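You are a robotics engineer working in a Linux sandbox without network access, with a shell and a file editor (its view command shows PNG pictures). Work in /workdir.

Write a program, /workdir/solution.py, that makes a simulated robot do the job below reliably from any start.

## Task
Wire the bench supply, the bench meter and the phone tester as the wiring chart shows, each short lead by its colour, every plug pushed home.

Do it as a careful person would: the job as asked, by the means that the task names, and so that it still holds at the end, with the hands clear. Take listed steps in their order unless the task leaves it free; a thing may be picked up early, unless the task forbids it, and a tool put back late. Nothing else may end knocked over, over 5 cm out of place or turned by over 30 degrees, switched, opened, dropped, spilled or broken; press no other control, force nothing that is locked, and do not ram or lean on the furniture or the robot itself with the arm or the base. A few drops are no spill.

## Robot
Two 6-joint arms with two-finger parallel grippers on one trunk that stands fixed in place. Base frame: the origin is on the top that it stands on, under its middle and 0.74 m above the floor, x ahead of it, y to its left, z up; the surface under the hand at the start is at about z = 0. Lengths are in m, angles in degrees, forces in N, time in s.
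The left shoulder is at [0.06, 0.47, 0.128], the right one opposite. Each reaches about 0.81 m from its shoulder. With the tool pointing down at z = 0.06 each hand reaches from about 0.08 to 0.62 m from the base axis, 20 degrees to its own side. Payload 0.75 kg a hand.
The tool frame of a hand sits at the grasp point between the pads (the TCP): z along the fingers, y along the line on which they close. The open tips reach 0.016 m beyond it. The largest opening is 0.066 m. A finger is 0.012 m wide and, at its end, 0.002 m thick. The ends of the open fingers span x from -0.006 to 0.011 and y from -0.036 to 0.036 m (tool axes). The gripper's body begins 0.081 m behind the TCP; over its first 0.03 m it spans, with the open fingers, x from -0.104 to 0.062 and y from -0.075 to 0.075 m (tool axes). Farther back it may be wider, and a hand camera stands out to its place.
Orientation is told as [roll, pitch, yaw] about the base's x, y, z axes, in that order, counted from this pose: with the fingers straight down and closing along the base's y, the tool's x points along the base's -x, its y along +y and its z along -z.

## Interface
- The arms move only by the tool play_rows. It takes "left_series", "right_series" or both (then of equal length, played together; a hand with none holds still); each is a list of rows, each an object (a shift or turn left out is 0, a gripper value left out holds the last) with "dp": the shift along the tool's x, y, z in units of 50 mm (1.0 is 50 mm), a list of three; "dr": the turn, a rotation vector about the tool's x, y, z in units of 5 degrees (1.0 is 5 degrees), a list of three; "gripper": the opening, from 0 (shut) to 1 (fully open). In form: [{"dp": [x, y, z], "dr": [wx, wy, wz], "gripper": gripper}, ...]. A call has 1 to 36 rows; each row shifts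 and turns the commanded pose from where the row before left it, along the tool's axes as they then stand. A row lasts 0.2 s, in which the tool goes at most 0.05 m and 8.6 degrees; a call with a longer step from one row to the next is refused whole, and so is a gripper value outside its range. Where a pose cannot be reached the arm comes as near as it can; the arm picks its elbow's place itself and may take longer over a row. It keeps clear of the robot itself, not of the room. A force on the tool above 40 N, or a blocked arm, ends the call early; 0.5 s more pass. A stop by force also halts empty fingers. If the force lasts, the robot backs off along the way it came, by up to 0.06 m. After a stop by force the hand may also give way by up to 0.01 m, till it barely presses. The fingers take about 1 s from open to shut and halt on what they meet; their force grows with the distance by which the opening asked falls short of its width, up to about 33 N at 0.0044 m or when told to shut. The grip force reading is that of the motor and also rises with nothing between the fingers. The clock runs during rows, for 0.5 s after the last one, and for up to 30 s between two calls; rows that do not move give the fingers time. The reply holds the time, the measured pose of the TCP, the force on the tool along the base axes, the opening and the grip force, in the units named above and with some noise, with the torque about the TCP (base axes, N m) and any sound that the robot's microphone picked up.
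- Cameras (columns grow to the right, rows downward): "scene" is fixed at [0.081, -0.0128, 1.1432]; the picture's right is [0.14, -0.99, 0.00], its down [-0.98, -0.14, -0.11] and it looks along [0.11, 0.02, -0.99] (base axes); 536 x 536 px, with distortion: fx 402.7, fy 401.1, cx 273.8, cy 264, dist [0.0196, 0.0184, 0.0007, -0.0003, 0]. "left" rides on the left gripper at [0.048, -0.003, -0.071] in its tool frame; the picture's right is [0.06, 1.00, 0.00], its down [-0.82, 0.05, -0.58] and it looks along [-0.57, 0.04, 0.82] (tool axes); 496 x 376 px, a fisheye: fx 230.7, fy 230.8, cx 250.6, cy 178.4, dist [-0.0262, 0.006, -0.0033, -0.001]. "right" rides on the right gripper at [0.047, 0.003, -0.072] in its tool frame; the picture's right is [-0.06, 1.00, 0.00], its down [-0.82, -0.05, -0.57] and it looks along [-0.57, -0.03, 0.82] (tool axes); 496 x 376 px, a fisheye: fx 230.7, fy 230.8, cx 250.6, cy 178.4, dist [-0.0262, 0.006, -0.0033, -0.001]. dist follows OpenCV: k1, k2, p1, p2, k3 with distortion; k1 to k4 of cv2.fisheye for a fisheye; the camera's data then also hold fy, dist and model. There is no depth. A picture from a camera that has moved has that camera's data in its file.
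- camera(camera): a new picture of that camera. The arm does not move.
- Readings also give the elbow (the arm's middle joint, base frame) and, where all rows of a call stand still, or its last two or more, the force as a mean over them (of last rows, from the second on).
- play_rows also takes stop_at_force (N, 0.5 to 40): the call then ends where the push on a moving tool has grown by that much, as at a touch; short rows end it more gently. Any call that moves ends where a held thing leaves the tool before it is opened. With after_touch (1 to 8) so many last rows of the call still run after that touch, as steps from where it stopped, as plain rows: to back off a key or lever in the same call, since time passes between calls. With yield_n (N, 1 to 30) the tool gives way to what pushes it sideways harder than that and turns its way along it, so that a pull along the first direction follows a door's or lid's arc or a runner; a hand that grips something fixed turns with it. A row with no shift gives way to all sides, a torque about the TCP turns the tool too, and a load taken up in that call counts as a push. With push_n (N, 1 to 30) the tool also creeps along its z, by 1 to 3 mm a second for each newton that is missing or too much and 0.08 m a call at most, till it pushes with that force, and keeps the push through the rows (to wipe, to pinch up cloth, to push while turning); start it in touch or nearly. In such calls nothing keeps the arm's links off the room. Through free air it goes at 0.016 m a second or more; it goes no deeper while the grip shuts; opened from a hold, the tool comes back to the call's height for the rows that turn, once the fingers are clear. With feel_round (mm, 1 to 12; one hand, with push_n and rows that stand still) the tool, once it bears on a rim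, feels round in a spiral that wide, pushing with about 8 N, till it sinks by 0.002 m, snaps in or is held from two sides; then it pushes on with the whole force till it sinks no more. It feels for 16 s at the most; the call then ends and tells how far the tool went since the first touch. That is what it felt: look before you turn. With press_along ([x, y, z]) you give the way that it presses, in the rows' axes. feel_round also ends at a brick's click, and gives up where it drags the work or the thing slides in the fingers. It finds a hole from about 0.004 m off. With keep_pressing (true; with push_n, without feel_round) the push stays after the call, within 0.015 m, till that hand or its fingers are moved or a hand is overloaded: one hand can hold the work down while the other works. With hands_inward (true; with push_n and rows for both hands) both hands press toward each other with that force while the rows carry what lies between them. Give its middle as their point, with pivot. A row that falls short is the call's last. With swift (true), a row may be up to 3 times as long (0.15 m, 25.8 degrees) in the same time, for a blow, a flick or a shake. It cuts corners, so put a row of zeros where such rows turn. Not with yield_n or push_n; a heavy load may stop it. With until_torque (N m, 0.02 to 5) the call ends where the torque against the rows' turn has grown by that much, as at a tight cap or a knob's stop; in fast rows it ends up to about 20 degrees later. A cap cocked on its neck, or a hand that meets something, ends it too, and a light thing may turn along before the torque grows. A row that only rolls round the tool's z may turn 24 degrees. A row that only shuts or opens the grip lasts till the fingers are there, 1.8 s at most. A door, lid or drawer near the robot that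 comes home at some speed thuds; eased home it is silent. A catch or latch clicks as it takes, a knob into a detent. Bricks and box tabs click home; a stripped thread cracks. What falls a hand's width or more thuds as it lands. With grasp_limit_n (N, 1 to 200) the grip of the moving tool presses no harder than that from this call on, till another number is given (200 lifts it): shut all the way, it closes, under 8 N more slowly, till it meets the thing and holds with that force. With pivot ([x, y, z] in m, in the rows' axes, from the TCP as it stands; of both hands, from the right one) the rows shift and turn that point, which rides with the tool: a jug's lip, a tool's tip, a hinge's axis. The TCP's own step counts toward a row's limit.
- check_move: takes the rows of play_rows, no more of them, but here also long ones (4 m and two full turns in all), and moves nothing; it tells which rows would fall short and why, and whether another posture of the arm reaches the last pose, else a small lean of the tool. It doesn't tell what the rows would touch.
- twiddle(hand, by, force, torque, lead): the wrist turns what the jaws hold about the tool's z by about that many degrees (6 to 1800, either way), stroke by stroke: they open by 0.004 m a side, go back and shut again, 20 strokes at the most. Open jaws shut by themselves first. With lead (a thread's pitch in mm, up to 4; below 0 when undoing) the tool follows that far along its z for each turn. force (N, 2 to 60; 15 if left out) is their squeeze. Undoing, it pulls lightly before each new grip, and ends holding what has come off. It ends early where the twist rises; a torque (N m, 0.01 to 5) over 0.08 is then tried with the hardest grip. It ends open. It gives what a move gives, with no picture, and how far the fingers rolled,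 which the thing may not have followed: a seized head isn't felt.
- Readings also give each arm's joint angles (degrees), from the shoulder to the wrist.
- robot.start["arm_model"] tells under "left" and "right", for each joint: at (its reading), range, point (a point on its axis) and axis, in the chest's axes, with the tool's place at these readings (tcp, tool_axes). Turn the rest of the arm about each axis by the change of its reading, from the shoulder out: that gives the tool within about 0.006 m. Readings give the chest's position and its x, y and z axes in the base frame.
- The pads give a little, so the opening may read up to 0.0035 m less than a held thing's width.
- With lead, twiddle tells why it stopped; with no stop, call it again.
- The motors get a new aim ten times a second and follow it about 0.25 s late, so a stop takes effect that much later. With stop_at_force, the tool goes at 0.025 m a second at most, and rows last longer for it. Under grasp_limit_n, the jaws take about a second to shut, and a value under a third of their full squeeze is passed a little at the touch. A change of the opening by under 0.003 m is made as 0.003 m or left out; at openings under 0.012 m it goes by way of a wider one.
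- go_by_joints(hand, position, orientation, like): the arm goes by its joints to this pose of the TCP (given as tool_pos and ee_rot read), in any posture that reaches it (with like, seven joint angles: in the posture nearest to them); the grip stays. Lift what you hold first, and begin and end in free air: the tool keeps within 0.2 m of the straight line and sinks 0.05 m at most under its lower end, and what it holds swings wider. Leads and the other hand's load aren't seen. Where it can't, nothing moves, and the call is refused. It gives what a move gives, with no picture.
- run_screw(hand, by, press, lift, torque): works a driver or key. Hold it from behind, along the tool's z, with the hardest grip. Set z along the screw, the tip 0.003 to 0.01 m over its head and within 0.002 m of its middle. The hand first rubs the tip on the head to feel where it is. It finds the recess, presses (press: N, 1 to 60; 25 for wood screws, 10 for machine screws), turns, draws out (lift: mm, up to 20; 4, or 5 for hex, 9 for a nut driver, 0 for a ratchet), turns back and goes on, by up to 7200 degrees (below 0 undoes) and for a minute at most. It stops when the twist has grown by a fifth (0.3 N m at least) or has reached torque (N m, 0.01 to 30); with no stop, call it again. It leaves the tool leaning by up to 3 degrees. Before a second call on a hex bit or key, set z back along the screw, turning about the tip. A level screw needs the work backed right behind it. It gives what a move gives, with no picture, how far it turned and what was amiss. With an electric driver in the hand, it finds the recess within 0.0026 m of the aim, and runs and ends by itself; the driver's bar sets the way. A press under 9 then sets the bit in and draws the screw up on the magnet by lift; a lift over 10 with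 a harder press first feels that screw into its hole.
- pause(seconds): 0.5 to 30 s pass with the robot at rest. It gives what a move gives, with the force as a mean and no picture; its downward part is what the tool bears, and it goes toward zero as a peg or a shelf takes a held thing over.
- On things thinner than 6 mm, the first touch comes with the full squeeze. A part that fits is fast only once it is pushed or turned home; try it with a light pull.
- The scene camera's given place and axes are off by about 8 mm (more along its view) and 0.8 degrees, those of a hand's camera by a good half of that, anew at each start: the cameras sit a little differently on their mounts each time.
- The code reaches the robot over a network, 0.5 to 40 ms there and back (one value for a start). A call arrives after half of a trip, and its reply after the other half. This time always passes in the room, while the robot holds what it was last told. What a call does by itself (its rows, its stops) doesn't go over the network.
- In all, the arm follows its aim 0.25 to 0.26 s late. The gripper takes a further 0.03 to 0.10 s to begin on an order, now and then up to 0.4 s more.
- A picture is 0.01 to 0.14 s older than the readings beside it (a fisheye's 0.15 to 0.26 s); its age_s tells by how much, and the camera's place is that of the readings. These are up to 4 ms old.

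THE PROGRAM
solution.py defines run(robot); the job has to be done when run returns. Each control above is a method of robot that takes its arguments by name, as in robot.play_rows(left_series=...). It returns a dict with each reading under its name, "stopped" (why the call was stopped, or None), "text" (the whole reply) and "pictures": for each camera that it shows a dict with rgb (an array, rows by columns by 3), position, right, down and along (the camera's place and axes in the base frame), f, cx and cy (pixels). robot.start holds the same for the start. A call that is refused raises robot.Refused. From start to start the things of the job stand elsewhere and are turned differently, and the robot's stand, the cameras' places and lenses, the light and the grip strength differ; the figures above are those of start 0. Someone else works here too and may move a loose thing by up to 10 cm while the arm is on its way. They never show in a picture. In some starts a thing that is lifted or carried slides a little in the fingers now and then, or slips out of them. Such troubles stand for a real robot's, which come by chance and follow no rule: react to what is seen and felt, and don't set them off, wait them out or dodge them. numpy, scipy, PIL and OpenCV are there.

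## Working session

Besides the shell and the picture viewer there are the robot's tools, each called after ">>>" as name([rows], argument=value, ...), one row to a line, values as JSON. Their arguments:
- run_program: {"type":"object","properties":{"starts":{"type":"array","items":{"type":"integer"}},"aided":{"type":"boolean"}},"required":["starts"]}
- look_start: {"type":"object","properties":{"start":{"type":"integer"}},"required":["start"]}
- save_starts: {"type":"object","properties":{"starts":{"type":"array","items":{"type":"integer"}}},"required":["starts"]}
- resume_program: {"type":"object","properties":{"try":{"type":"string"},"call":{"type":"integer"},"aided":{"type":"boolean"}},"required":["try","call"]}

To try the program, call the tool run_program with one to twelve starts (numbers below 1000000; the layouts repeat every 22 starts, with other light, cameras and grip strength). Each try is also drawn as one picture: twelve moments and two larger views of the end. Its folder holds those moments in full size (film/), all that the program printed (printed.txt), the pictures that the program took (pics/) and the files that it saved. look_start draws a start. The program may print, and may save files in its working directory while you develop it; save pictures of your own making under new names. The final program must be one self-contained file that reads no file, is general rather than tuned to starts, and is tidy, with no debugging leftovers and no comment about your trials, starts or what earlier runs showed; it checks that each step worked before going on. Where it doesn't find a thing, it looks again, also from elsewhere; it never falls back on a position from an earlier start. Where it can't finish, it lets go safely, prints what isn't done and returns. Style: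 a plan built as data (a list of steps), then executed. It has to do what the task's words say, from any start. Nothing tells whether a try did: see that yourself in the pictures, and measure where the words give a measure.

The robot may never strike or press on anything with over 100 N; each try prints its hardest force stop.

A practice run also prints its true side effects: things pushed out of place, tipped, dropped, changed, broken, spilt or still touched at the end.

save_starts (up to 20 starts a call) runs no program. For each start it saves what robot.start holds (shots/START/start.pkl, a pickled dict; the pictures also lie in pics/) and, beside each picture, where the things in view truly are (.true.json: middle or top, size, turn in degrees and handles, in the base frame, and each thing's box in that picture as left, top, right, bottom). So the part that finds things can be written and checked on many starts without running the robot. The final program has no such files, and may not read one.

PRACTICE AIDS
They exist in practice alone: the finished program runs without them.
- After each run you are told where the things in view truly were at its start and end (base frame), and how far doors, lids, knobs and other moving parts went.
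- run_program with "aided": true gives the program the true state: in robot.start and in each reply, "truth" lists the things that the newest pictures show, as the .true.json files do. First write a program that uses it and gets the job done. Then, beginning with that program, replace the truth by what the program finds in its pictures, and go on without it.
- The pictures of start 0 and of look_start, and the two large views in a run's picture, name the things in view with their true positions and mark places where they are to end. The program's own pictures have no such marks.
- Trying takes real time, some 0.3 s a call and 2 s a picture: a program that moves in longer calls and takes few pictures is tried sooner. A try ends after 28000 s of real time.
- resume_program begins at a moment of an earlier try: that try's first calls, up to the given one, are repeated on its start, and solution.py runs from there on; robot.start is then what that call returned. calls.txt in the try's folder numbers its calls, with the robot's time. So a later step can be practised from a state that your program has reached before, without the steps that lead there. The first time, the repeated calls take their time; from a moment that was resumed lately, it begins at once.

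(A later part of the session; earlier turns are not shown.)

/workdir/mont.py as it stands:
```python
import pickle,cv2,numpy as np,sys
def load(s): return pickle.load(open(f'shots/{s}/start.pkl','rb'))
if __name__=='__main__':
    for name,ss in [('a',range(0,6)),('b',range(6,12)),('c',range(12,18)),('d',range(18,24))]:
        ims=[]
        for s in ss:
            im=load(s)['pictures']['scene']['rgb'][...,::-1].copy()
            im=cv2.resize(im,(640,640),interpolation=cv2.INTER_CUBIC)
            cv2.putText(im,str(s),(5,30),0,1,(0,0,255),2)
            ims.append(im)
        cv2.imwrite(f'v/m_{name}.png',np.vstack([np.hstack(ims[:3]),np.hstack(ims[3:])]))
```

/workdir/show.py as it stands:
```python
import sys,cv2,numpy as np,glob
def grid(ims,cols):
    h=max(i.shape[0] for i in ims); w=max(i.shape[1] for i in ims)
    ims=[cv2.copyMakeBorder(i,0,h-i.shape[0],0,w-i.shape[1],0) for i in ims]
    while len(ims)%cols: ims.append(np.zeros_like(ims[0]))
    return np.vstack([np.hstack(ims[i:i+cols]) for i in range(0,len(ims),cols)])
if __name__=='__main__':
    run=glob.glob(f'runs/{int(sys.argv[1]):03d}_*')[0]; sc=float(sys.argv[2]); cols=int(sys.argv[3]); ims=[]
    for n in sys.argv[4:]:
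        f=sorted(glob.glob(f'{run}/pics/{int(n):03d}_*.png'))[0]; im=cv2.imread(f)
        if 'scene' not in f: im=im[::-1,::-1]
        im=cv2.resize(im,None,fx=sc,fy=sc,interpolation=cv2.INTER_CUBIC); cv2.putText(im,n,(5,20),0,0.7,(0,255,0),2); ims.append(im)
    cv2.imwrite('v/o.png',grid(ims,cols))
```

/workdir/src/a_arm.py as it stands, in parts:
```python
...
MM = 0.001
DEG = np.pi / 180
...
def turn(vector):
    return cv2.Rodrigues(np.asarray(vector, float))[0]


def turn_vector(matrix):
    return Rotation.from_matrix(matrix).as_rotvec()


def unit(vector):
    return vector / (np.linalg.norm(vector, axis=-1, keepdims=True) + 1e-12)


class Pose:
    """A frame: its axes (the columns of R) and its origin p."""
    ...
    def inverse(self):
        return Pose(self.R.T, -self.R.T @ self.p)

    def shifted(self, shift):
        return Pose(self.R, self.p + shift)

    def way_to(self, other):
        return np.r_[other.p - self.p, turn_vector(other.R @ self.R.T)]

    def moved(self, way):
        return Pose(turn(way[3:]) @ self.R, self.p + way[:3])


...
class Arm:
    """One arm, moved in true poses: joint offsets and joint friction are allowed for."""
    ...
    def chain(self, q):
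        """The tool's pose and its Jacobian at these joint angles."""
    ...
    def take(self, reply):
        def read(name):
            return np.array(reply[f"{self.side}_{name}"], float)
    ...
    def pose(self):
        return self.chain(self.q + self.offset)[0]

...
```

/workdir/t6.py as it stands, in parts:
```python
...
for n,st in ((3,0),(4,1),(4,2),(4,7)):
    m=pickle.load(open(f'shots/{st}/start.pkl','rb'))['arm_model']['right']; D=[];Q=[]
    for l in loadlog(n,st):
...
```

>>> save_starts(starts=[32,33,34,35,36,37,38,39,40,41,42,43,44,45,46,47,48,49,50,51])

```text
shots/32: start.pkl, pics/000_scene.true.json, pics/000_right.true.json, pics/000_left.true.json
shots/33: start.pkl, pics/000_scene.true.json, pics/000_right.true.json, pics/000_left.true.json
shots/34: start.pkl, pics/000_scene.true.json, pics/000_right.true.json, pics/000_left.true.json
shots/35: start.pkl, pics/000_scene.true.json, pics/000_right.true.json, pics/000_left.true.json
shots/36: start.pkl, pics/000_scene.true.json, pics/000_right.true.json, pics/000_left.true.json
shots/37: start.pkl, pics/000_scene.true.json, pics/000_right.true.json, pics/000_left.true.json
shots/38: start.pkl, pics/000_scene.true.json, pics/000_right.true.json, pics/000_left.true.json
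shots/39: start.pkl, pics/000_scene.true.json, pics/000_right.true.json, pics/000_left.true.json
shots/40: start.pkl, pics/000_scene.true.json, pics/000_right.true.json, pics/000_left.true.json
shots/41: start.pkl, pics/000_scene.true.json, pics/000_right.true.json, pics/000_left.true.json
shots/42: start.pkl, pics/000_scene.true.json, pics/000_right.true.json, pics/000_left.true.json
shots/43: start.pkl, pics/000_scene.true.json, pics/000_right.true.json, pics/000_left.true.json
shots/44: start.pkl, pics/000_scene.true.json, pics/000_right.true.json, pics/000_left.true.json
shots/45: start.pkl, pics/000_scene.true.json, pics/000_right.true.json, pics/000_left.true.json
shots/46: start.pkl, pics/000_scene.true.json, pics/000_right.true.json, pics/000_left.true.json
shots/47: start.pkl, pics/000_scene.true.json, pics/000_right.true.json, pics/000_left.true.json
shots/48: start.pkl, pics/000_scene.true.json, pics/000_right.true.json, pics/000_left.true.json
shots/49: start.pkl, pics/000_scene.true.json, pics/000_right.true.json, pics/000_left.true.json
shots/50: start.pkl, pics/000_scene.true.json, pics/000_right.true.json, pics/000_left.true.json
shots/51: start.pkl, pics/000_scene.true.json, pics/000_right.true.json, pics/000_left.true.json
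```

```bash
cd /workdir
cat > t8.py <<'E'
from mont import *; import json
np.set_printoptions(suppress=True,precision=2)
S={}
for s in range(52):
    im=load(s)['pictures']['right']['rgb'].astype(np.float32); L=np.log(cv2.GaussianBlur(im,(0,0),0.7)+6)
    for t in json.load(open(f'shots/{s}/pics/000_right.true.json'))['things']:
        if 'plug' in t['name'] and 'box' in t:
            l,u,r,b=t['box']
            if u<5 or b>125 or l<70 or r>430: continue
            c=t['name'].split()[0]; P=L[u:b,l:r].reshape(-1,3); T=np.median(L[max(u-15,0):b+5,l-15:r+15].reshape(-1,3),0)
            k={'red':P[:,0]-P[:,1],'yellow':P[:,1]-P[:,2],'blue':P[:,2]-P[:,0],'black':-P.max(1)}[c]
            v=P[np.argsort(-k)[:25]].mean(0)
            S.setdefault(c,[]).append([v[0]-v[1],v[1]-v[2],v.max()-T.max(),np.exp(v.max())]); S.setdefault('table',[]).append([T[0]-T[1],T[1]-T[2],0,np.exp(T.max())])
for c,v in S.items(): print(c,len(v),'R-G, G-B, max-table, max\n',np.percentile(v,[0,5,50,95,100],axis=0).T)
E
python3 t8.py
```

```text
yellow 35 R-G, G-B, max-table, max
 [[ -0.     0.09   0.17   0.23   0.24]
 [  0.8    0.87   1.05   1.15   1.16]
 [ -0.01   0.01   0.09   0.17   0.2 ]
 [158.67 173.95 213.63 250.38 258.63]]
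table 276 R-G, G-B, max-table, max
 [[ -0.15  -0.04   0.04   0.1    0.13]
 [  0.03   0.07   0.16   0.22   0.25]
 [  0.     0.     0.     0.     0.  ]
 [138.84 150.65 191.   231.28 253.68]]
blue 77 R-G, G-B, max-table, max
 [[ -0.57  -0.46  -0.35  -0.25  -0.23]
 [ -0.63  -0.59  -0.49  -0.41  -0.38]
 [ -0.31  -0.28  -0.13  -0.01   0.04]
 [121.74 131.08 167.12 207.47 211.38]]
red 95 R-G, G-B, max-table, max
 [[  0.69   0.82   0.95   1.05   1.08]
 [ -0.05  -0.02   0.1    0.16   0.19]
 [ -0.14  -0.1   -0.02   0.04   0.11]
 [133.75 146.36 184.82 228.81 240.06]]
black 69 R-G, G-B, max-table, max
 [[-0.23 -0.13  0.01  0.07  0.1 ]
 [-0.03 -0.01  0.08  0.13  0.21]
 [-1.45 -1.34 -1.13 -0.98 -0.91]
 [35.91 43.53 59.23 82.73 88.3 ]]
```

```bash
cd /workdir; cat > src/b_eye.py <<'E'


# ---------------------------------------------------------------- pictures

def ramp(value, start, end):
    return np.clip((value - start) / (end - start), 0, 1)


class View:
    """A picture of the hand's fisheye camera, with the arm's state when it was taken."""

    def __init__(self, picture, q, width):
        self.rgb = picture["rgb"].astype(np.float32)
        self.log = np.log(cv2.GaussianBlur(self.rgb, (0, 0), 0.7) + 6)
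        self.focal = np.array([picture["f"], picture["fy"]])
        self.centre = np.array([picture["cx"], picture["cy"]])
        self.lens = np.r_[np.array(picture["dist"])[::-1], 1]
        self.q, self.width = q, width
        self.tool = self.pose = None

    def pixels(self, points):
        local = (np.asarray(points) - self.pose.p) @ self.pose.R
        radius = np.hypot(local[..., :1], local[..., 1:2]) + 1e-12
        angle = np.arctan2(radius, local[..., 2:])
        bent = angle * np.polyval(self.lens, np.minimum(angle, 1.4) ** 2)
        return self.centre + self.focal * local[..., :2] * bent / radius

    def rays(self, pixels):
        flat = (np.asarray(pixels, float) - self.centre) / self.focal
        angle = bent = np.linalg.norm(flat, axis=-1, keepdims=True)
        for _ in range(8):
            angle = bent / np.polyval(self.lens, angle ** 2)
        return np.concatenate([unit(flat) * np.sin(angle), np.cos(angle)], -1) @ self.pose.R.T

    def on_plane(self, pixel, point, normal):
        ray = self.rays(pixel)
        return self.pose.p + ray * ((point - self.pose.p) @ normal) / (ray @ normal)

    def likeness(self, colour):
        """From 0 to 1, how much each pixel has this colour."""
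        r, g, b = np.moveaxis(self.log, 2, 0)
        if colour == "red":
            return ramp(r - g, 0.4, 0.7) * ramp(g - b, 0.6, 0.4)
        if colour == "yellow":
            return ramp(g - b, 0.5, 0.8) * ramp(r - g, 0.6, 0.4)
        if colour == "blue":
            return ramp(b - r, 0.35, 0.6) * ramp(b - g, 0.1, 0.25)
        if colour == "green":
            return ramp(g - r, 0.15, 0.35) * ramp(g - b, 0.0, 0.15)
        bright = self.log.max(2)
        around = cv2.morphologyEx(cv2.blur(bright, (5, 5)), cv2.MORPH_CLOSE, np.ones((61, 61), np.uint8))
        return ramp(around - bright, 0.5, 0.85) * ramp(np.ptp(self.log, axis=2), 0.65, 0.45)

    def covered(self, solids):
        """Mask of the pixels on which these convex solids, given by their corners, lie."""
        mask = np.zeros(self.rgb.shape[:2], np.uint8)
        for corners in solids:
            points = np.vstack([corners, (corners[:, None] + corners[None]).reshape(-1, 3) / 2])
            cv2.fillConvexPoly(mask, cv2.convexHull(self.pixels(points).round().astype(np.int32)), 1)
        return mask > 0

    def blind(self):
        """Mask of the fingers and of the dark border round the fisheye's circle."""
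        rows, columns = np.indices(self.rgb.shape[:2])
        border = np.hypot(columns - self.centre[0], rows - self.centre[1]) > 1.03 * self.focal[0]
        return border | self.covered([self.tool(part) for part in finger_parts(self.width)])


def sample(image, pixels, smooth=cv2.INTER_LINEAR):
    pixels = np.asarray(pixels, np.float32)
    return cv2.remap(image, pixels[..., 0], pixels[..., 1], smooth)


def finger_parts(width):
    """Convex pieces of both fingers, in tool axes."""
    pieces = ([(16.5, -6, 7, -0.5, 3), (-35, -26, 17, 4, 26)],
              [(-35, -26, 17, 4, 26), (-39, -27, 25, 4, 27)],
              [(-39, -27, 25, 4, 27), (-56, -32, 25, 5, 29)])
    return [np.array([(x * MM, side * (width / 2 + y * MM), z * MM)
                      for z, front, rear, inner, outer in piece for x in (front, rear) for y in (inner, outer)])
            for side in (-1, 1) for piece in pieces]


def fingertip_pixels(views):
    """The corners of the open fingertips in tool axes, and where the pictures show them."""
    view, zoom, found = views[-1], 4, []
    bright = np.percentile([v.rgb.max(2) for v in views], 70, axis=0).astype(np.float32)
    for side in (-1, 1):
        corner = np.array([5.2 * MM, side * 33.2 * MM, 16 * MM])
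        guess = view.pixels(view.tool(corner))
        left, top = guess.astype(int) - 32
        patch = cv2.resize(bright[top:top + 64, left:left + 64], None, fx=zoom, fy=zoom, interpolation=cv2.INTER_CUBIC)
        labels, count = ndimage.label(patch < np.percentile(patch, [5, 75]).mean())
        if count:
            rows, columns = np.nonzero(labels == np.bincount(labels[labels > 0]).argmax())
            points = (np.c_[columns, rows] + 0.5) / zoom - 0.5 + [left, top]
            reach = points @ unit(view.pixels(view.tool(corner + np.array([1.5, -side, 0]) * MM)) - guess)
            tip = points[reach > reach.max() - 0.4].mean(0)
            if np.abs(tip - guess).max() < 28:
                found.append((corner, tip))
    return found


# ---------------------------------------------------------------- instruments
# An instrument's frame lies at the foot of its front's middle: x into the case, y left, z up.

SOCKETS = {
    "meter": {"A": (20 * MM, "red"), "COM": (-20 * MM, "black")},
    "supply": {"+": (35 * MM, "red"), "-": (0.0, "black"), "ID": (-35 * MM, "blue")},
    "tester": {"+": (35 * MM, "red"), "-": (0.0, "black"), "ID": (-35 * MM, "blue")},
}
SOCKET_HEIGHT = 30 * MM
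CASE = np.array([110, 116, 80]) * MM
CASE_CORNERS = np.array([(x, y, z) for x in (0, 1) for y in (-0.5, 0.5) for z in (0, 1)]) * CASE


def flat_pose(x, y, yaw, z=0.0):
    return Pose(turn(Z * yaw), (x, y, z))


def heading(pose):
    return np.arctan2(pose.R[1, 0], pose.R[0, 0])


def socket_point(instrument, label):
    return np.array([0, SOCKETS[instrument][label][0], SOCKET_HEIGHT])


def circle(angles):
    return np.stack([0 * angles, np.cos(angles), np.sin(angles)], -1)


def find_instruments(view):
    """Rough frames of the instruments whose rows of socket rings this view shows from above."""
    cell = 1.5 * MM
    xs = view.pose.p[0] + np.arange(0.07, 0.32, cell)
    ys = view.pose.p[1] + np.arange(-0.25, 0.25, cell)
    grid = np.stack(np.broadcast_arrays(xs[:, None], ys[None], SOCKET_HEIGHT), -1)
    image = np.dstack([view.likeness(c) for c in ("red", "blue", "yellow", "green")]
                      + [view.log[..., 0], view.log.max(2), ~view.blind()]).astype(np.float32)
    red, blue, yellow, green, redness, bright, free = range(7)
    # Only the upper part of a ring counts, since a plug hides the rest.
    ways = circle(np.linspace(-20, 200, 8) * DEG)
    inner, outer = (np.array([sample(image, view.pixels(grid + way * radius)) for way in ways])
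                    for radius in (5.7 * MM, 11.8 * MM))
    seen = inner[..., free] * outer[..., free] * (1 - outer[..., :green].max(-1))
    darker = ramp(outer[..., bright] - inner[..., bright], 0.1, 0.45) * (1 - inner[..., :yellow].max(-1))
    rings = {"red": np.maximum(inner[..., red], inner[..., yellow]), "blue": inner[..., blue],
             "black": np.maximum(darker, inner[..., yellow])}
    is_green = outer[..., green].mean(0)
    is_light = ramp(outer[..., bright].mean(0) - inner[..., redness].mean(0), -0.3, -0.1)
    fronts = {"tester": is_green, "supply": (1 - is_green) * is_light, "meter": (1 - is_green) * (1 - is_light)}
    found = {}
    for name, sockets in SOCKETS.items():
        maps = [(offset, (rings[colour] * seen).mean(0) * (ramp(fronts[name], 0.2, 0.6) if colour == "red" else 1))
                for offset, colour in sockets.values()]
        best = 0.6
        for yaw in np.arange(-32, 33, 2) * DEG:
            across = np.array([-np.sin(yaw), np.cos(yaw)]) / cell
            score = np.prod([ndimage.shift(ring, -offset * across, order=1) for offset, ring in maps], 0)
            score = cv2.GaussianBlur(score ** (1 / len(maps)), (0, 0), 0.6)
            i, j = np.unravel_index(score.argmax(), score.shape)
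            if score[i, j] > best:
                best, found[name] = score[i, j], flat_pose(xs[i], ys[j], yaw)
    return found


def ring_pixel(view, front, centre, share=0.7):
    """The pixel of the middle of the socket ring near this point, if that share of its rim is seen."""
    step, count = 0.25 * MM, 48
    ways = circle(np.arange(count) * 2 * np.pi / count)
    radii = 4 * MM + step * np.arange(37)
    terms, rays = np.c_[np.ones(count), ways[:, 1:]], np.arange(count)
    hidden = view.blind().astype(np.float32)
    for _ in range(4):
        pixels = view.pixels(centre + (ways[:, None] * radii[:, None]) @ front.R.T)
        profiles = sample(view.rgb, pixels, cv2.INTER_CUBIC)
        free = sample(hidden, pixels)[:, 10:25].max(1) < 0.5
        if free.mean() < share:
            return None
        rim = np.median(profiles[free, 10:27], 0)
        misfit = np.stack([((profiles[:, k:k + 17] - rim) ** 2).mean((1, 2)) for k in range(21)], 1)
        k = misfit[:, 1:-1].argmin(1) + 1
        before, at, after = misfit[rays, k - 1], misfit[rays, k], misfit[rays, k + 1]
        shifts = step * (k - 10 + np.clip(0.5 * (before - after) / np.maximum(before - 2 * at + after, 1e-9), -1, 1))
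        weights = good = free * (at < 0.5 * rim.var(0).mean()) * 1.0
        for _ in range(3):
            fit = np.linalg.lstsq(terms * weights[:, None], shifts * weights, rcond=None)[0]
            left = np.abs(shifts - terms @ fit)
            weights = good / (1 + (left / (0.4 * MM)) ** 2)
        centre = centre + front.R[:, 1:] @ fit[1:]
    return view.pixels(centre) if (good * (left < 0.7 * MM)).mean() >= share else None


class Eye:
    """The hand camera. It learns its mount and the arm's joint offsets from the socket rings."""

    def __init__(self, robot, arm):
        self.robot, self.arm = robot, arm
        picture = robot.start["pictures"][arm.side]
        axes = turn(turn_vector(np.stack([picture[name] for name in ("right", "down", "along")], 1)))
        self.mount = self.given_mount = arm.read_pose.inverse() @ Pose(axes, picture["position"])

    def place(self, view):
        view.tool = self.arm.chain(view.q + self.arm.offset)[0]
        view.pose = view.tool @ self.mount
        return view

    def look(self):
        picture = self.robot.camera(camera=self.arm.side)["pictures"][self.arm.side]
        return self.place(View(picture, self.arm.q, self.arm.width))

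    def calibrate(self, views, sightings, fronts):
        """Fit joint offsets, mount and instrument frames together; gives the frames and the misfit in pixels."""
        names, tips = list(fronts), fingertip_pixels(views)
        spread = np.r_[np.array([0.4, 0.5, 0.5, 1.5, 1.5, 3]) * DEG, [4 * MM] * 3, [0.8 * DEG] * 3]

        def misfit(x):
            self.arm.offset, self.mount = x[:6], self.given_mount.moved(x[6:12])
            frames = {name: flat_pose(*place) for name, place in zip(names, x[12:].reshape(-1, 3))}
            for view in views:
                self.place(view)
            rings = [view.pixels(frames[name](socket_point(name, label))) - pixel
                     for view, name, label, pixel in sightings]
            fingers = [views[0].pixels(views[0].tool(corner)) - pixel for corner, pixel in tips]
            return np.r_[np.ravel(rings) / 0.3, np.ravel(fingers) / 0.6, x[:12] / spread], frames, rings

        x = np.r_[self.arm.offset, self.given_mount.way_to(self.mount),
                  np.ravel([(*fronts[name].p[:2], heading(fronts[name])) for name in names])]
        x = least_squares(lambda x: misfit(x)[0], x, loss="soft_l1", f_scale=1.5, x_scale=0.01, max_nfev=40).x
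        _, frames, rings = misfit(x)
        return frames, np.median(np.linalg.norm(rings, axis=1))


def ring_sightings(view, fronts, share=0.7):
    found = [(view, name, label, ring_pixel(view, front, front(socket_point(name, label)), share))
             for name, front in fronts.items() for label in SOCKETS[name]]
    return [sighting for sighting in found if sighting[3] is not None]
E
cat > lib.py <<'E'
import glob,pickle,time,sys
for _f in sorted(glob.glob('/workdir/src/[a-z]_*.py')): exec(compile(open(_f).read(),_f,'exec'))
np.set_printoptions(suppress=True,linewidth=200)
from show import grid
def loadlog(n,s=None): return pickle.load(open(glob.glob(f'/workdir/runs/{n:03d}_start{"*" if s is None else s}/log.pkl')[0],'rb'))
def setup(L,start=None):
    class R: pass
    R.start=start or L[0]['r']
    arm=Arm(R,'right'); eye=Eye(R,arm); V={}
    for i,l in enumerate(L):
        if 'clock' in l['r']: arm.take(l['r'])
        elif 'right' in l['r'].get('pictures',{}): V[i]=eye.place(View(l['r']['pictures']['right'],arm.q,arm.width)); V[i].truth=l['r'].get('truth'); V[i].l=l
    return arm,eye,V
E
cat > t9.py <<'E'
from lib import *
cal={}
for st in (1,2,7):
    L=loadlog(4,st); arm,eye,V=setup(L,pickle.load(open(f'shots/{st}/start.pkl','rb')))
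    T={t['name'].split()[-1]:t for l in L for t in l['r']['truth']}
    V=list(V.values()); S=[]; F={}; t0=time.time(); txt=''
    for v in V[:33]:
        f=find_instruments(v); s=ring_sightings(v,f); S+=s
        for n in f:
            F.setdefault(n,f[n]); txt+=f"{n[0]}{sum(x[1]==n for x in s)}"+('!' if np.linalg.norm(f[n]([.055,0,0])[:2]-T[n]['centre'][:2])>0.03 else '')
        txt+=' '
    print(st,txt,time.time()-t0); t0=time.time()
    ft=fingertip_pixels; tips=ft(V[:14])
    import lib; lib.fingertip_pixels=lambda v:[]
    F,e=eye.calibrate(V[:33],S,F)
    S=[s for v in V for s in ring_sightings(v,F)]
    F,e=eye.calibrate(V,S,F); lib.fingertip_pixels=ft
    print(len(S),e,(arm.offset/DEG).round(2),(eye.given_mount.way_to(eye.mount)/np.repeat([MM,DEG],3)).round(1),time.time()-t0)
    print({n:((F[n]([.055,0,0])[:2]-T[n]['centre'][:2]).round(4),round(heading(F[n])/DEG-90-T[n]['yaw'],1)) for n in F})
    v=V[0]; print('tips',[(v.tool.inverse()(v.on_plane(p,v.tool([0,0,.016]),v.tool.R[:,2]))*1000).round(2) for c,p in tips])
    F,e=eye.calibrate(V,S,F)
    print(len(S),e,(arm.offset/DEG).round(2),(eye.given_mount.way_to(eye.mount)/np.repeat([MM,DEG],3)).round(1))
    cal[st]=(arm.offset,eye.given_mount.way_to(eye.mount),{n:(*f.p[:2],heading(f)) for n,f in F.items()})
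pickle.dump(cal,open('cal.pkl','wb'))
E
python3 t9.py
```

```text
1 s3  s3 m2 m2 s3 s3 t3 t3 s2  t3 t3 s3t3   m2 m2 s3 t3  m2 t3 s3  s3 s3 t2 m2 m2!s2!t3  t3 m1  10.914917230606079
132 0.16809770646124284 [-0.    0.42  0.23 -1.27  0.83 -3.24] [ 3.   2.  -6.8  0.1  0.1 -0.2] 4.459347724914551
{'supply': (array([-0.0031, -0.0039]), np.float64(-0.5)), 'meter': (array([-0.0022, -0.0039]), np.float64(-0.2)), 'tester': (array([-0.0039, -0.0037]), np.float64(-0.4))}
tips [array([  7.57, -33.53,  16.  ]), array([ 7.58, 33.84, 16.  ])]
132 0.19813884290360634 [-0.    0.48  0.27 -1.27  0.79 -3.07] [ 2.4  1.7 -7.3  0.1  0.1 -0.4]
2 s3  s3 m2 m2 s3 s3 t3 m1!t2 m1!s2  t3 t3 s3t3  m1!t2 m2 m2 s3 t3 m1 m2 m1!t3 s3 t2 s3 s3  m2 t3  t3 m1  10.352291345596313
100 0.19028517226473365 [-0.    0.1   0.13  0.91  0.33 -4.96] [-0.5  2.6  0.2  0.2  0.2 -0.3] 4.449729919433594
{'supply': (array([-0.0039,  0.0022]), np.float64(0.4)), 'meter': (array([-0.0041,  0.0017]), np.float64(0.6)), 'tester': (array([-0.0027,  0.002 ]), np.float64(0.4))}
tips [array([  8.57, -33.23,  16.  ]), array([ 8.96, 32.9 , 16.  ])]
100 0.1837637057606711 [-0.    0.13  0.18  0.91  0.28 -4.82] [-1.1  2.7 -0.1  0.2  0.2 -0.4]
7 s3  s3 m2 m2 s3 s2 t3 t2 m2s2  t3 t3 s3t2   m2 m2 s3 t3  m2 t3 s3  s3 s3  m2 t3  t3 m1  10.633208274841309
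101 0.21722417692248172 [-0.    0.06  0.21 -0.51 -0.1  -0.45] [-3.4  3.9  2.6 -0.8 -0.8 -0.1] 3.2172977924346924
{'supply': (array([-0.0008, -0.0014]), np.float64(0.2)), 'meter': (array([-0.0001, -0.0021]), np.float64(-0.2)), 'tester': (array([-0.0009, -0.0013]), np.float64(-0.3))}
tips [array([  8.89, -32.77,  16.  ]), array([ 8.95, 33.48, 16.  ])]
101 0.22355622686539595 [-0.    0.09  0.27 -0.51 -0.15 -0.23] [-4.   3.6  2.1 -0.8 -0.7 -0.3]
```

```bash
cd /workdir; sed -i 's/np.array(\[5.2 \* MM, side \* 33.2 \* MM, 16 \* MM\])/np.array([8.5, side * 33.2, 15.5]) * MM/' src/b_eye.py; python3 t9.py >/dev/null; cat >> lib.py <<'E'
def usecal(st,arm,eye,V):
    o,m,F=pickle.load(open('/workdir/cal.pkl','rb'))[st]; arm.offset=o; eye.mount=eye.given_mount.moved(m)
    for v in V.values(): eye.place(v)
    return {n:flat_pose(*f) for n,f in F.items()}
def crop(v,c,r,z,pts=(),label='',gamma=1,ry=None):
    ry=ry or r; c=np.round(c).astype(int); im=cv2.copyMakeBorder((255*(v.rgb/255)**gamma).astype(np.uint8),200,200,200,200,0)[c[1]+200-ry:c[1]+200+ry,c[0]+200-r:c[0]+200+r,::-1]
    im=cv2.resize(im,None,fx=z,fy=z,interpolation=cv2.INTER_CUBIC)
    for P,col in zip(pts,[(0,255,0),(255,0,255),(0,255,255),(255,255,0)]):
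        for p in np.reshape(P,(-1,2)): cv2.circle(im,tuple((((p-c+[r,ry]+.5)*z-.5)*16).astype(int)),16,col,-1,cv2.LINE_AA,4)
    im=im[::-1,::-1].copy(); cv2.putText(im,str(label),(3,14),0,0.45,(0,255,0),1); return im
E
cat > t10.py <<'E'
from lib import *
ims=[]
for st in (2,7):
    L=loadlog(4,st); arm,eye,V=setup(L,pickle.load(open(f'shots/{st}/start.pkl','rb'))); F=usecal(st,arm,eye,V)
    for i,v in list(V.items())[:33]:
        b=v.blind()
        for n in F:
            for l in SOCKETS[n]:
                c=F[n](socket_point(n,l)); p=v.pixels(c)
                if 0<p[0]<495 and 0<p[1]<375 and not b[int(p[1]),int(p[0])] and ring_pixel(v,F[n],c) is None:
                    ct=np.argwhere(b^ndimage.binary_erosion(b))[:,::-1]
                    ims.append(crop(v,p,25,3,[ct],f'{st} {i} {n}{l}'))
cv2.imwrite('v/o.png',grid(ims[:36],9)); print(len(ims))
E
python3 t10.py
```

```text
32
```

View /workdir/v/o.png

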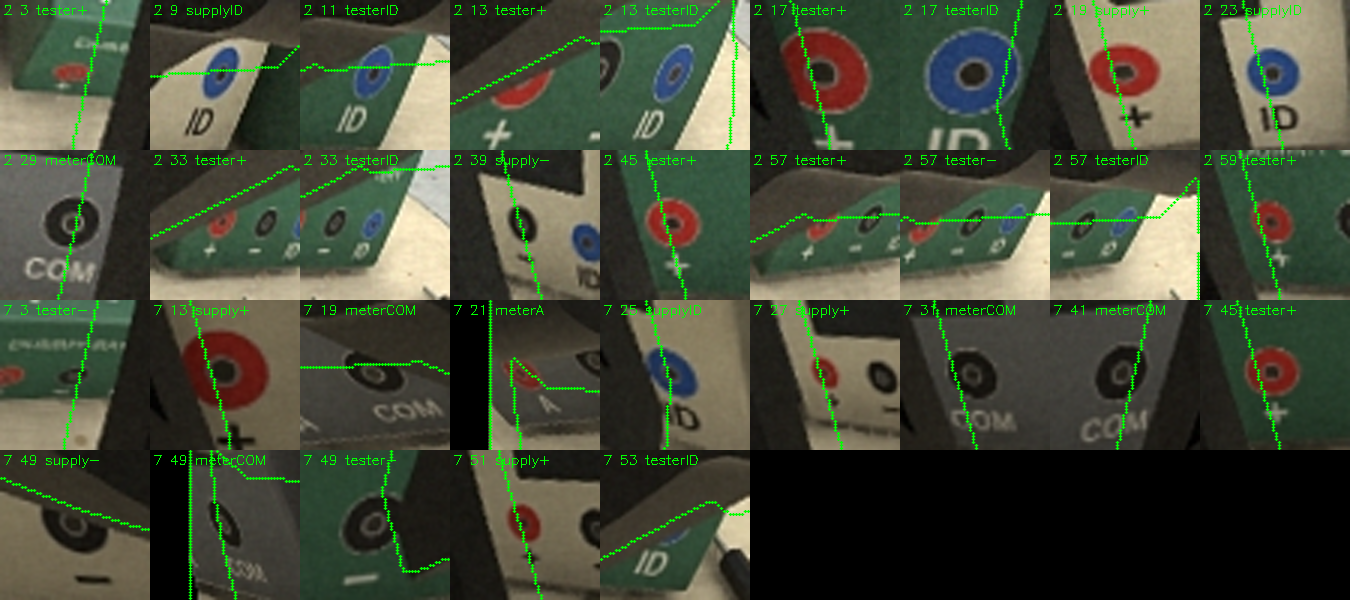

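```bash
cd /workdir; python3 - <<'E'
s=open('src/b_eye.py').read()
a=s.index('    pieces = ('); b=s.index('    return [np.array([(x * MM')
s=s[:a]+'''    pieces = ([(16, -3, 9, 0, 2.5), (-38, -23, 19, 6, 27)],
              [(-38, -23, 19, 6, 27), (-44, -25, 26, 6.5, 28)],
              [(-44, -25, 26, 6.5, 28), (-58, -30, 26, 7.5, 30)])
'''+s[b:]
open('src/b_eye.py','w').write(s)
E
cat > src/c_plug.py <<'E'


# ---------------------------------------------------------------- plugs
# A plug's frame lies in the middle of its body's front: x along the pin, z up through a flat.

PIN, BODY, SLEEVE = 15 * MM, 28 * MM, 10 * MM
FLAT, SLEEVE_RADIUS, WIRE_RADIUS = 5.5 * MM, 3.3 * MM, 1.8 * MM


def rod(start, end, radius, sides):
    rim = radius * circle((np.arange(sides) + 0.5) * 2 * np.pi / sides)
    return np.vstack([rim + start * X, rim + end * X])


def plug_parts():
    """Corners of the eight-sided body, the sleeve behind it and the first stretch of wire."""
    return [rod(0, -BODY, FLAT / np.cos(np.pi / 8), 8), rod(-BODY, -BODY - SLEEVE, SLEEVE_RADIUS, 16),
            rod(-BODY - SLEEVE, -BODY - SLEEVE - 8 * MM, WIRE_RADIUS, 8)]


def outline(view, plug):
    """Points of the plug (in its own frame) on its outline in this view, and the outward normals there."""
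    parts = plug_parts()
    pixels = [view.pixels(plug(part)).astype(np.float32) for part in parts]
    hulls = [cv2.convexHull(p, returnPoints=False)[:, 0] for p in pixels]
    points, normals = [], []
    for k in (0, 1):
        others = [pixels[i][hulls[i]] for i in range(3) if i != k]
        for a, b in zip(hulls[k], np.roll(hulls[k], -1)):
            edge = pixels[k][b] - pixels[k][a]
            count = int(np.linalg.norm(edge) / 2) + 1
            for share in (np.arange(count) + 0.5) / count:
                pixel = (pixels[k][a] + edge * share).tolist()
                if all(cv2.pointPolygonTest(other, pixel, True) < -1.2 for other in others):
                    points.append(parts[k][a] + (parts[k][b] - parts[k][a]) * share)
                    normals.append(unit(np.array([edge[1], -edge[0]])))
    return np.reshape(points, (-1, 3)), np.reshape(normals, (-1, 2))


def find_edges(view, likeness, pixels, normals, reach):
    """Where along these normals the plug's colour ends, and how clearly (0 to 1)."""
    steps = np.arange(-reach - 3, reach + 3.1, 0.5)
    line = pixels[:, None] + normals[:, None] * steps[:, None]
    colours, like = sample(view.rgb, line, cv2.INTER_CUBIC), sample(likeness, line)
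    slope = np.linalg.norm(ndimage.gaussian_filter1d(colours, 1.2, axis=1, order=1), axis=2)
    ending = like[:, :-10] * (1 - like[:, 10:])
    score = slope[:, 5:-5] * ending * np.exp(-0.5 * (steps[5:-5] / reach) ** 2)
    rows, k = np.arange(len(pixels))[:, None], score.argmax(1)[:, None]
    clear = ending[rows, k][:, 0]
    k = k + 3 + slope[rows, k + np.arange(3, 8)].argmax(1)[:, None]
    near = k + np.arange(-3, 4)
    weights = np.maximum(slope[rows, near] - 0.6 * slope[rows, k], 1e-9)
    return pixels + normals * ((steps[near] * weights).sum(1) / weights.sum(1))[:, None], clear


def fit_plug(shots, colour, plug, expected, spread, reaches=(5, 3, 2)):
    """Fit the plug's outline in these views; gives its pose and the share of the outline that fits.

    `spread` tells how far it may lie from `expected`: shifts along and turns about that frame's axes.
    """
    likenesses = [view.likeness(colour) for view in shots]
    way, share = Pose().way_to(expected.inverse() @ plug), 0.0
    for reach in reaches:
        edges = []
        for view, likeness in zip(shots, likenesses):
            points, normals = outline(view, plug)
            if len(points) < 8:
                return plug, 0.0
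            edges.append((view, points, normals, *find_edges(view, likeness, view.pixels(plug(points)), normals, reach)))
        clear = np.concatenate([edge[-1] for edge in edges]) > 0.3

        def gaps(way):
            pose = expected @ Pose().moved(way)
            return np.concatenate([((view.pixels(pose(points)) - found) * normals).sum(1)
                                   for view, points, normals, found, _ in edges])

        for _ in range(4):
            gap = gaps(way)
            weight = clear / 0.8 / np.sqrt(1 + (gap / (0.25 * reach)) ** 2)
            slopes = np.stack([(gaps(way + 1e-5 * e) - gap) / 1e-5 for e in np.eye(6)], 1)
            system = np.vstack([slopes * weight[:, None], np.diag(1 / spread)])
            way = way - np.linalg.lstsq(system, np.r_[gap * weight, way / spread], rcond=None)[0]
        plug, share = expected @ Pose().moved(way), np.mean(clear & (np.abs(gaps(way)) < 0.9))
    return plug, share


def spread_of(x, y, z, roll, pitch, yaw):
    return np.array([x * MM, y * MM, z * MM, roll * DEG, pitch * DEG, yaw * DEG])


def find_plugs(view, colour, solids):
    """Plugs of this colour that lie on the bench in this view, best first; `solids` are passed over."""
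    xs, ys = (view.tool.p[i] + np.arange(-1, 1, MM / half) * half
              for i, half in enumerate([0.06 + 0.6 * view.pose.p[2]] * 2))
    grid = np.stack(np.broadcast_arrays(xs[:, None], ys[None], FLAT), -1)
    free = ~ndimage.binary_dilation(view.blind() | view.covered(solids), iterations=2)
    top = sample((view.likeness(colour) * free).astype(np.float32), view.pixels(grid))
    i, j = np.mgrid[-36:37, -36:37]
    best, yaws = np.zeros_like(top), np.zeros_like(top)
    for yaw in np.arange(-180, 180, 10) * DEG:
        ahead, aside = i * np.cos(yaw) + j * np.sin(yaw), np.abs(j * np.cos(yaw) - i * np.sin(yaw))
        zones = [(0.8, (np.abs(ahead) < 13.5) & (aside < 5)), (0.2, (np.abs(ahead + 25) < 9) & (aside < 2)),
                 (-0.6, (np.abs(ahead) < 18) & (np.abs(aside - 10) < 2)), (-0.3, (np.abs(ahead - 22) < 4) & (aside < 6))]
        score = cv2.filter2D(top, -1, sum(weight * zone / zone.sum() for weight, zone in zones).astype(np.float32))
        yaws[score > best] = yaw
        best = np.maximum(best, score)
    plugs = []
    for _ in range(5):
        i, j = np.unravel_index(best.argmax(), best.shape)
        if best[i, j] < 0.5:
            break
        fits = []
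        for yaw in (yaws[i, j], yaws[i, j] + np.pi):
            guess = flat_pose(xs[i], ys[j], yaw, FLAT) @ Pose(p=BODY / 2 * X)
            fits.append(fit_plug([view], colour, guess, guess, spread_of(5, 5, 0.5, 1, 1, 10)))
        plug, share = fits[1] if fits[1][1] > fits[0][1] + 0.08 else fits[0]
        if share > 0.5:
            plugs.append((share + best[i, j], plug))
        best[np.hypot(xs[:, None] - xs[i], ys[None] - ys[j]) < 14 * MM] = 0
    return [plug for _, plug in sorted(plugs, key=lambda entry: -entry[0])]
E
cat > t11.py <<'E'
from lib import *; import lib
L=loadlog(5,7); arm,eye,V=setup(L); F=usecal(7,arm,eye,V); ims=[]
sol=[f(CASE_CORNERS) for f in F.values()]
keys=[i for i in V if V[i].l.get('what') in('hover','low')]; pairs=[]
for a,b in zip(keys[::2],keys[1::2]):
    c=V[a].l['colour']; t0=time.time(); P=find_plugs(V[a],c,sol); dt=time.time()-t0
    p=min(P,key=lambda p:np.linalg.norm(p.p-V[a].tool.p))
    q,sh=fit_plug([V[a],V[b]],c,p,flat_pose(*p.p[:2],heading(p),FLAT),spread_of(5,5,2,10,4,10)); pairs.append((a,b,c,q))
    t=min((t for t in V[a].truth if 'plug' in t['name']),key=lambda t:np.linalg.norm(t['centre']-p.p))
    print(c,len(P),round(dt,2),round(sh,2),(q.p*1000).round(1),(turn_vector(q.R)/DEG).round(1),t['yaw']+90,(q.inverse()(t['centre'])*1000).round(1))
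    for k in (a,b): ims.append(crop(V[k],V[k].pixels(q(-X*.012)),30,6,[V[k].pixels(q(outline(V[k],q)[0])),V[k].pixels(q(rod(0,PIN,.002,8)[8:]))],k,0.7,55))
cv2.imwrite('v/o.png',grid(ims,4))
for name,vals in dict(BODY=[26,27,28,29,30],SLEEVE=[8,9,10,11],SLEEVE_RADIUS=[3,3.15,3.3,3.5],FLAT=[5.2,5.35,5.5,5.65]).items():
    res=[]
    for x in vals:
        setattr(lib,name,x*MM); r=[fit_plug([V[a],V[b]],c,q,flat_pose(*q.p[:2],heading(q),.0055),spread_of(5,5,2,10,4,10)) for a,b,c,q in pairs]
        res.append(np.mean([s for p,s in r])); print(name,x,res[-1].round(3),[(round(float(p.p[2])*1000,1),round(float(p.R[2,0]/DEG),1)) for p,s in r])
    setattr(lib,name,vals[np.argmax(res)]*MM)
E
python3 t11.py
```

```text
yellow 3 0.21 0.95 [281.8 -82.3   2.2] [  9.2   2.8 -23.8] -23.0 [-12.6   1.8   2.6]
blue 3 0.2 0.91 [ 307.7 -238.6    3.1] [4.9 4.4 6.6] 7.0 [-11.7   2.2   1.9]
red 2 0.2 0.9 [ 301.4 -175.9    2.9] [ 4.7  4.5 16.8] 17.0 [-11.4   2.5   2.2]
black 3 0.46 0.84 [ 432.  -515.     2.7] [3.2 4.7 2.5] 3.0 [-10.2   1.7   2.4]
BODY 26 0.905 [(4.5, 0.9), (4.4, 0.5), (3.9, 0.5), (4.0, 0.6)]
BODY 27 0.905 [(3.3, -1.9), (3.8, -1.9), (3.4, -1.7), (3.3, -2.1)]
BODY 28 0.898 [(2.1, -4.5), (3.0, -4.0), (2.9, -3.7), (2.7, -4.8)]
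BODY 29 0.898 [(1.1, -7.2), (2.3, -5.8), (2.3, -5.3), (2.3, -7.1)]
BODY 30 0.87 [(0.3, -8.4), (1.7, -7.7), (1.8, -6.5), (1.8, -9.1)]
SLEEVE 8 0.915 [(4.1, -0.5), (4.1, 1.1), (3.7, 1.0), (3.9, 2.0)]
SLEEVE 9 0.937 [(3.9, -0.2), (4.1, 1.0), (3.7, 0.7), (3.7, 0.9)]
SLEEVE 10 0.905 [(3.3, -1.9), (3.8, -1.9), (3.4, -1.7), (3.3, -2.1)]
SLEEVE 11 0.87 [(3.0, -3.2), (3.3, -4.4), (3.1, -3.6), (3.1, -4.4)]
SLEEVE_RADIUS 3 0.946 [(4.6, -2.3), (4.9, 0.4), (4.1, 1.0), (4.1, 1.0)]
SLEEVE_RADIUS 3.15 0.946 [(4.2, -1.8), (4.6, 1.0), (3.8, 1.1), (3.9, 1.4)]
SLEEVE_RADIUS 3.3 0.937 [(3.9, -0.2), (4.1, 1.0), (3.7, 0.7), (3.7, 0.9)]
SLEEVE_RADIUS 3.5 0.896 [(3.7, 1.1), (4.0, -0.1), (3.6, -0.2), (3.5, 0.2)]
FLAT 5.2 0.908 [(6.6, -1.8), (6.2, -0.8), (5.5, -0.6), (5.6, -0.4)]
FLAT 5.35 0.93 [(5.0, -1.6), (5.2, 0.4), (4.6, 0.7), (4.4, 1.1)]
FLAT 5.5 0.946 [(4.2, -1.8), (4.6, 1.0), (3.8, 1.1), (3.9, 1.4)]
FLAT 5.65 0.933 [(3.7, -1.2), (4.1, 0.8), (3.3, 1.2), (3.4, 1.2)]
```

View /workdir/v/o.png

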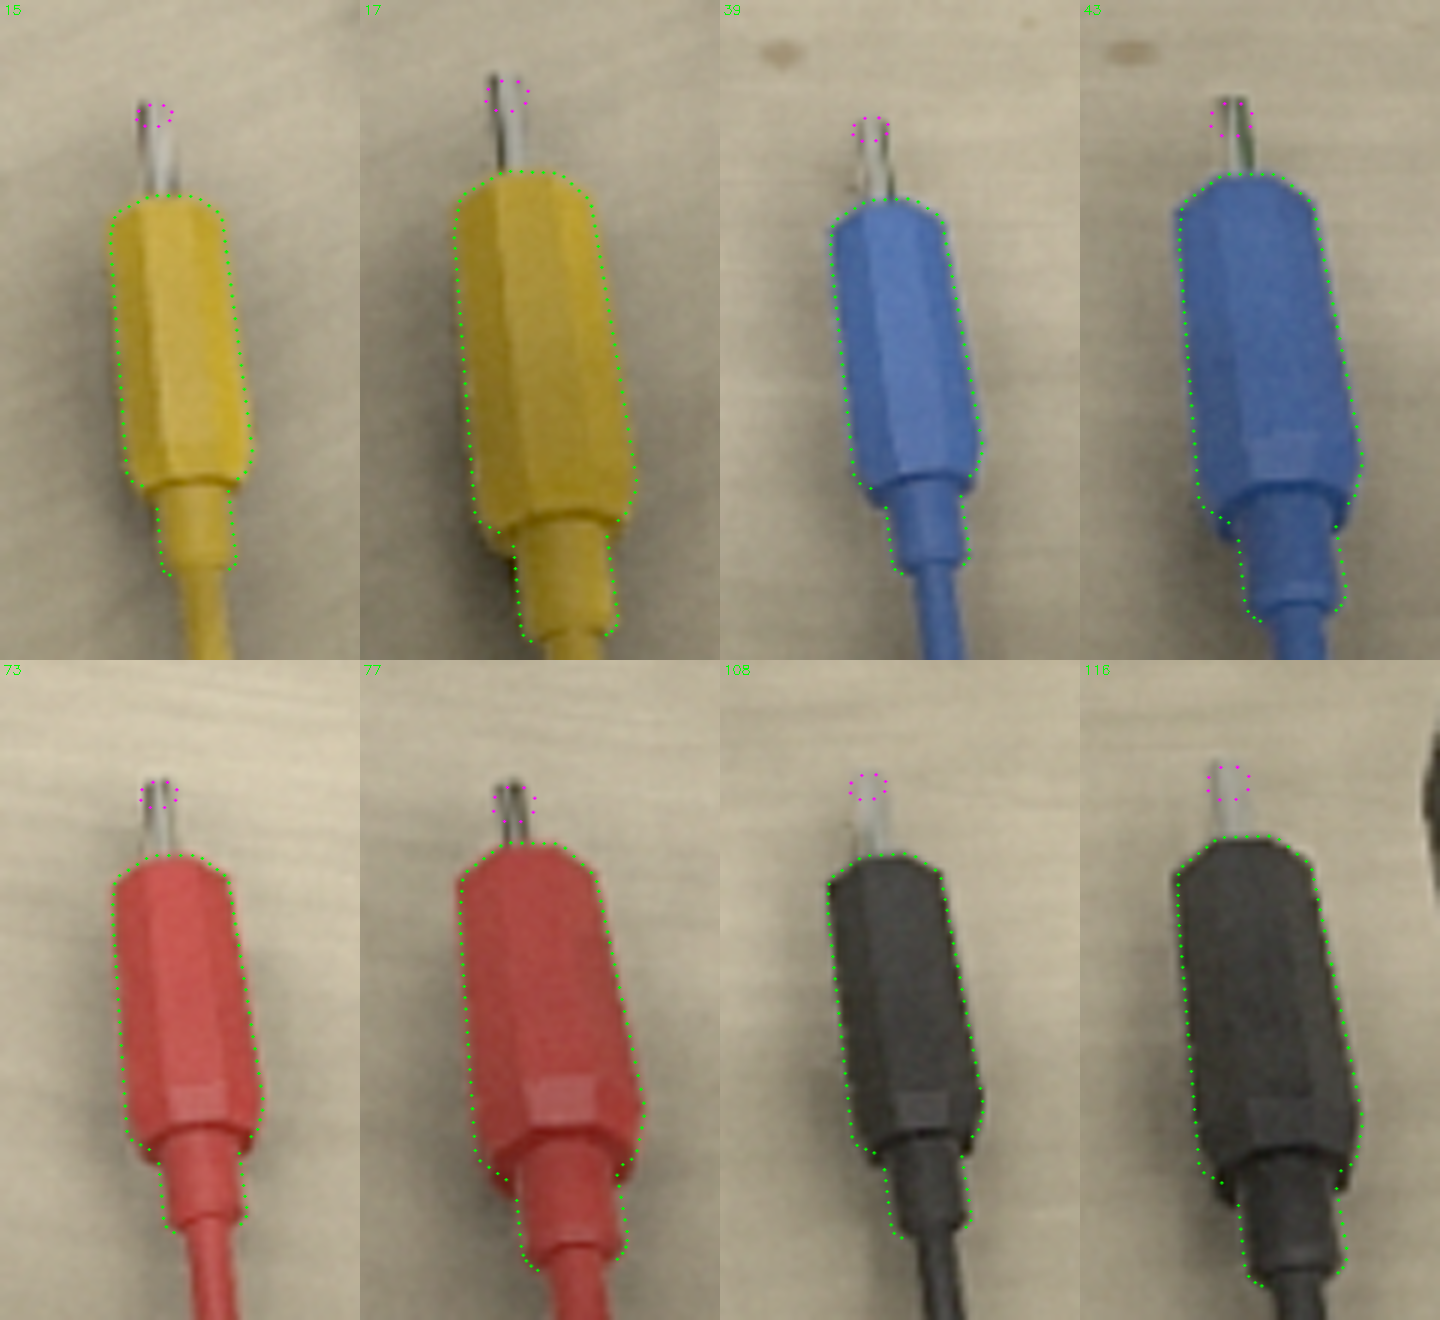

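```bash
cd /workdir; python3 - <<'E'
s=open('src/c_plug.py').read()
a=s.index('PIN, BODY'); b=s.index('def outline')
s=s[:a]+'''PIN, BODY, FLAT = 15 * MM, 28 * MM, 5.5 * MM


def turned_part(sides, *profile):
    """Corners of a part with so many sides, from (x, half width across the flats) in mm."""
    rim = circle((np.arange(sides) + 0.5) * 2 * np.pi / sides) / np.cos(np.pi / sides)
    return np.vstack([(x * X + half * rim) * MM for x, half in profile])


# The eight-sided body, the sleeve behind it and the first stretch of wire.
PLUG_PARTS = [turned_part(8, (0, 5.5), (-25, 5.5), (-28, 4.5)), turned_part(16, (-28, 3.3), (-37, 3.0)),
              turned_part(8, (-37, 1.7), (-45, 1.7))]


'''+s[b:]
s=s.replace("    parts = plug_parts()\n","    parts = PLUG_PARTS\n")
open('src/c_plug.py','w').write(s)
E
cat > t12.py <<'E'
from lib import *; import lib
G=[]
for n,st in ((4,1),(4,2),(4,7),(5,7)):
    L=loadlog(n,st); S0=pickle.load(open(f'shots/{st}/start.pkl','rb')); arm,eye,V=setup(L,S0); F=usecal(st,arm,eye,V); sol=[f(CASE_CORNERS) for f in F.values()]
    T={tuple(t['centre']):t for v in list(V.values())[:20 if n==4 else 2] for t in v.truth if 'plug' in t['name']}
    for t in T.values():
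        c=t['name'].split()[0]; g=flat_pose(*t['centre'][:2],(t['yaw']+90)*DEG,FLAT)@Pose(p=X*.0115); g=g.shifted({1:[-.003,-.003,0],2:[-.004,.002,0],7:[-.001,-.001,0]}[st]); vs=[]
        for v in V.values():
            if n==5 and (v.l.get('what') not in('hover','low') or v.l['colour']!=c): continue
            p=v.pixels(g([[.005,0,0],[-.045,0,0],[-.015,.01,0],[-.015,-.01,0]])).astype(int)
            if np.linalg.norm(g.p-v.pose.p)<0.2 and (p>3).all() and (p<[492,372]).all() and not v.blind()[p[:,1],p[:,0]].any(): vs.append(v)
        if len(vs)<2: continue
        q,sh=fit_plug(vs[:8],c,g,g,spread_of(5,5,.3,1,.3,5),(8,5,3,2))
        if sh>0.7: G.append([st,c,vs[:8],q])
print([(g[0],g[1],len(g[2])) for g in G])
def parts(s): return [turned_part(8,(0,s[0]),(-s[1],s[7]),(-s[2],s[3])),turned_part(16,(-s[2],s[4]),(-s[5],s[6])),turned_part(8,(-s[5],1.7),(-45,1.7))]
s=np.array([5.5,25,28,4.5,3.3,37,3,5.5]); bias=np.zeros(3)
for it in range(4):
    lib.PLUG_PARTS=parts(s); A=np.vstack(parts(s)[:2]); E=[]
    for k,(st,c,vs,q) in enumerate(G):
        for v in vs:
            P,N=outline(v,q); f,cl=find_edges(v,v.likeness(c),v.pixels(q(P)),N,2.5)
            d=np.linalg.norm(P[:,None]-A,axis=2); D=np.linalg.norm(A[:,None]-A,axis=2); ex=(d[:,:,None]+d[:,None]-D).reshape(len(P),-1).argmin(1); a,b=ex//len(A),ex%len(A); w=d[np.arange(len(P)),a]/D[a,b]
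            m=cl>.3; E.append((k,v,a[m],b[m],w[m,None],N[m],f[m]))
    def fun(x):
        A=np.vstack(parts(x[:8])[:2]); Q=[flat_pose(*p[:3],FLAT+p[3]) for p in x[11:].reshape(-1,4)]
        return np.concatenate([((v.pixels(Q[k](A[a]*(1-w)+A[b]*w))-f)*N).sum(1)+x[8+(1,2,7).index(G[k][0])] for k,v,a,b,w,N,f in E]+[x[14::4]/.0003])
    r=least_squares(fun,np.r_[s,bias,np.ravel([(*g[3].p[:2],heading(g[3]),0) for g in G])],loss='soft_l1',f_scale=.3,x_scale='jac',max_nfev=8)
    s=r.x[:8]; bias=r.x[8:11]; print(s.round(2),bias.round(2),np.median(np.abs(r.fun)),(r.x[14::4]*1000).round(1))
    for g,p in zip(G,r.x[11:].reshape(-1,4)): g[3]=flat_pose(*p[:3],FLAT+p[3])
E
time python3 t12.py
```

```text
[(1, 'yellow', 2), (1, 'yellow', 2), (1, 'blue', 7), (1, 'blue', 3), (1, 'red', 7), (1, 'red', 8), (1, 'black', 8), (1, 'black', 8), (2, 'yellow', 3), (2, 'yellow', 8), (2, 'blue', 6), (2, 'blue', 7), (2, 'red', 5), (2, 'red', 8), (2, 'black', 8), (2, 'black', 4), (7, 'yellow', 6), (7, 'yellow', 6), (7, 'blue', 5), (7, 'blue', 5), (7, 'red', 4), (7, 'red', 6), (7, 'yellow', 2), (7, 'yellow', 2), (7, 'blue', 2), (7, 'blue', 2), (7, 'red', 2), (7, 'black', 2), (7, 'black', 2)]
[ 5.51 25.49 29.04  4.64  3.25 36.61  2.85  5.61] [0.03 0.05 0.02] 0.24809885160182588 [ 0.1  0.  -0.9 -1.1 -0.9 -0.9 -1.4 -1.1 -0.8 -1.  -1.2 -1.3 -1.1 -1.3 -1.2 -1.  -1.8 -1.9 -1.6 -1.  -1.2 -1.1 -0.3  0.1 -0.1 -0.  -0.1 -0.1 -0.2]
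[ 5.51 25.99 29.21  4.56  3.12 36.59  2.9   5.62] [0.06 0.14 0.12] 0.19638245335511967 [ 0.1 -0.  -1.2 -1.3 -1.1 -1.1 -1.6 -1.5 -2.4 -1.4 -1.7 -1.5 -1.3 -1.5 -1.4 -1.8 -2.7 -2.7 -1.6 -1.2 -1.6 -1.8 -2.4 -1.5 -0.6 -1.3 -2.  -0.7 -2. ]
[ 5.45 25.94 29.24  4.58  3.08 36.64  2.92  5.62] [0.06 0.09 0.04] 0.240640285954475 [ 0.  -0.  -0.9 -1.  -1.  -0.9 -1.7 -1.1 -0.9 -1.2 -1.1 -1.4 -1.  -1.2 -1.3 -1.  -1.9 -1.9 -1.6 -0.9 -1.  -1.3  0.1 -0.5 -0.2 -0.3 -0.8 -0.2 -0.4]
[ 5.43 25.97 29.26  4.53  3.1  36.57  2.92  5.62] [0.05 0.09 0.02] 0.26089393219832274 [ 0.   0.  -1.  -1.1 -1.2 -1.  -2.  -1.  -0.7 -1.3 -1.  -1.6 -0.9 -1.4 -1.6 -0.7 -1.9 -1.9 -2.1 -1.1 -1.  -1.2 -0.1 -0.4 -0.1 -0.1 -0.5 -0.1 -0.2]
real	0m35.224s
user	0m36.449s
sys	0m0.662s
```

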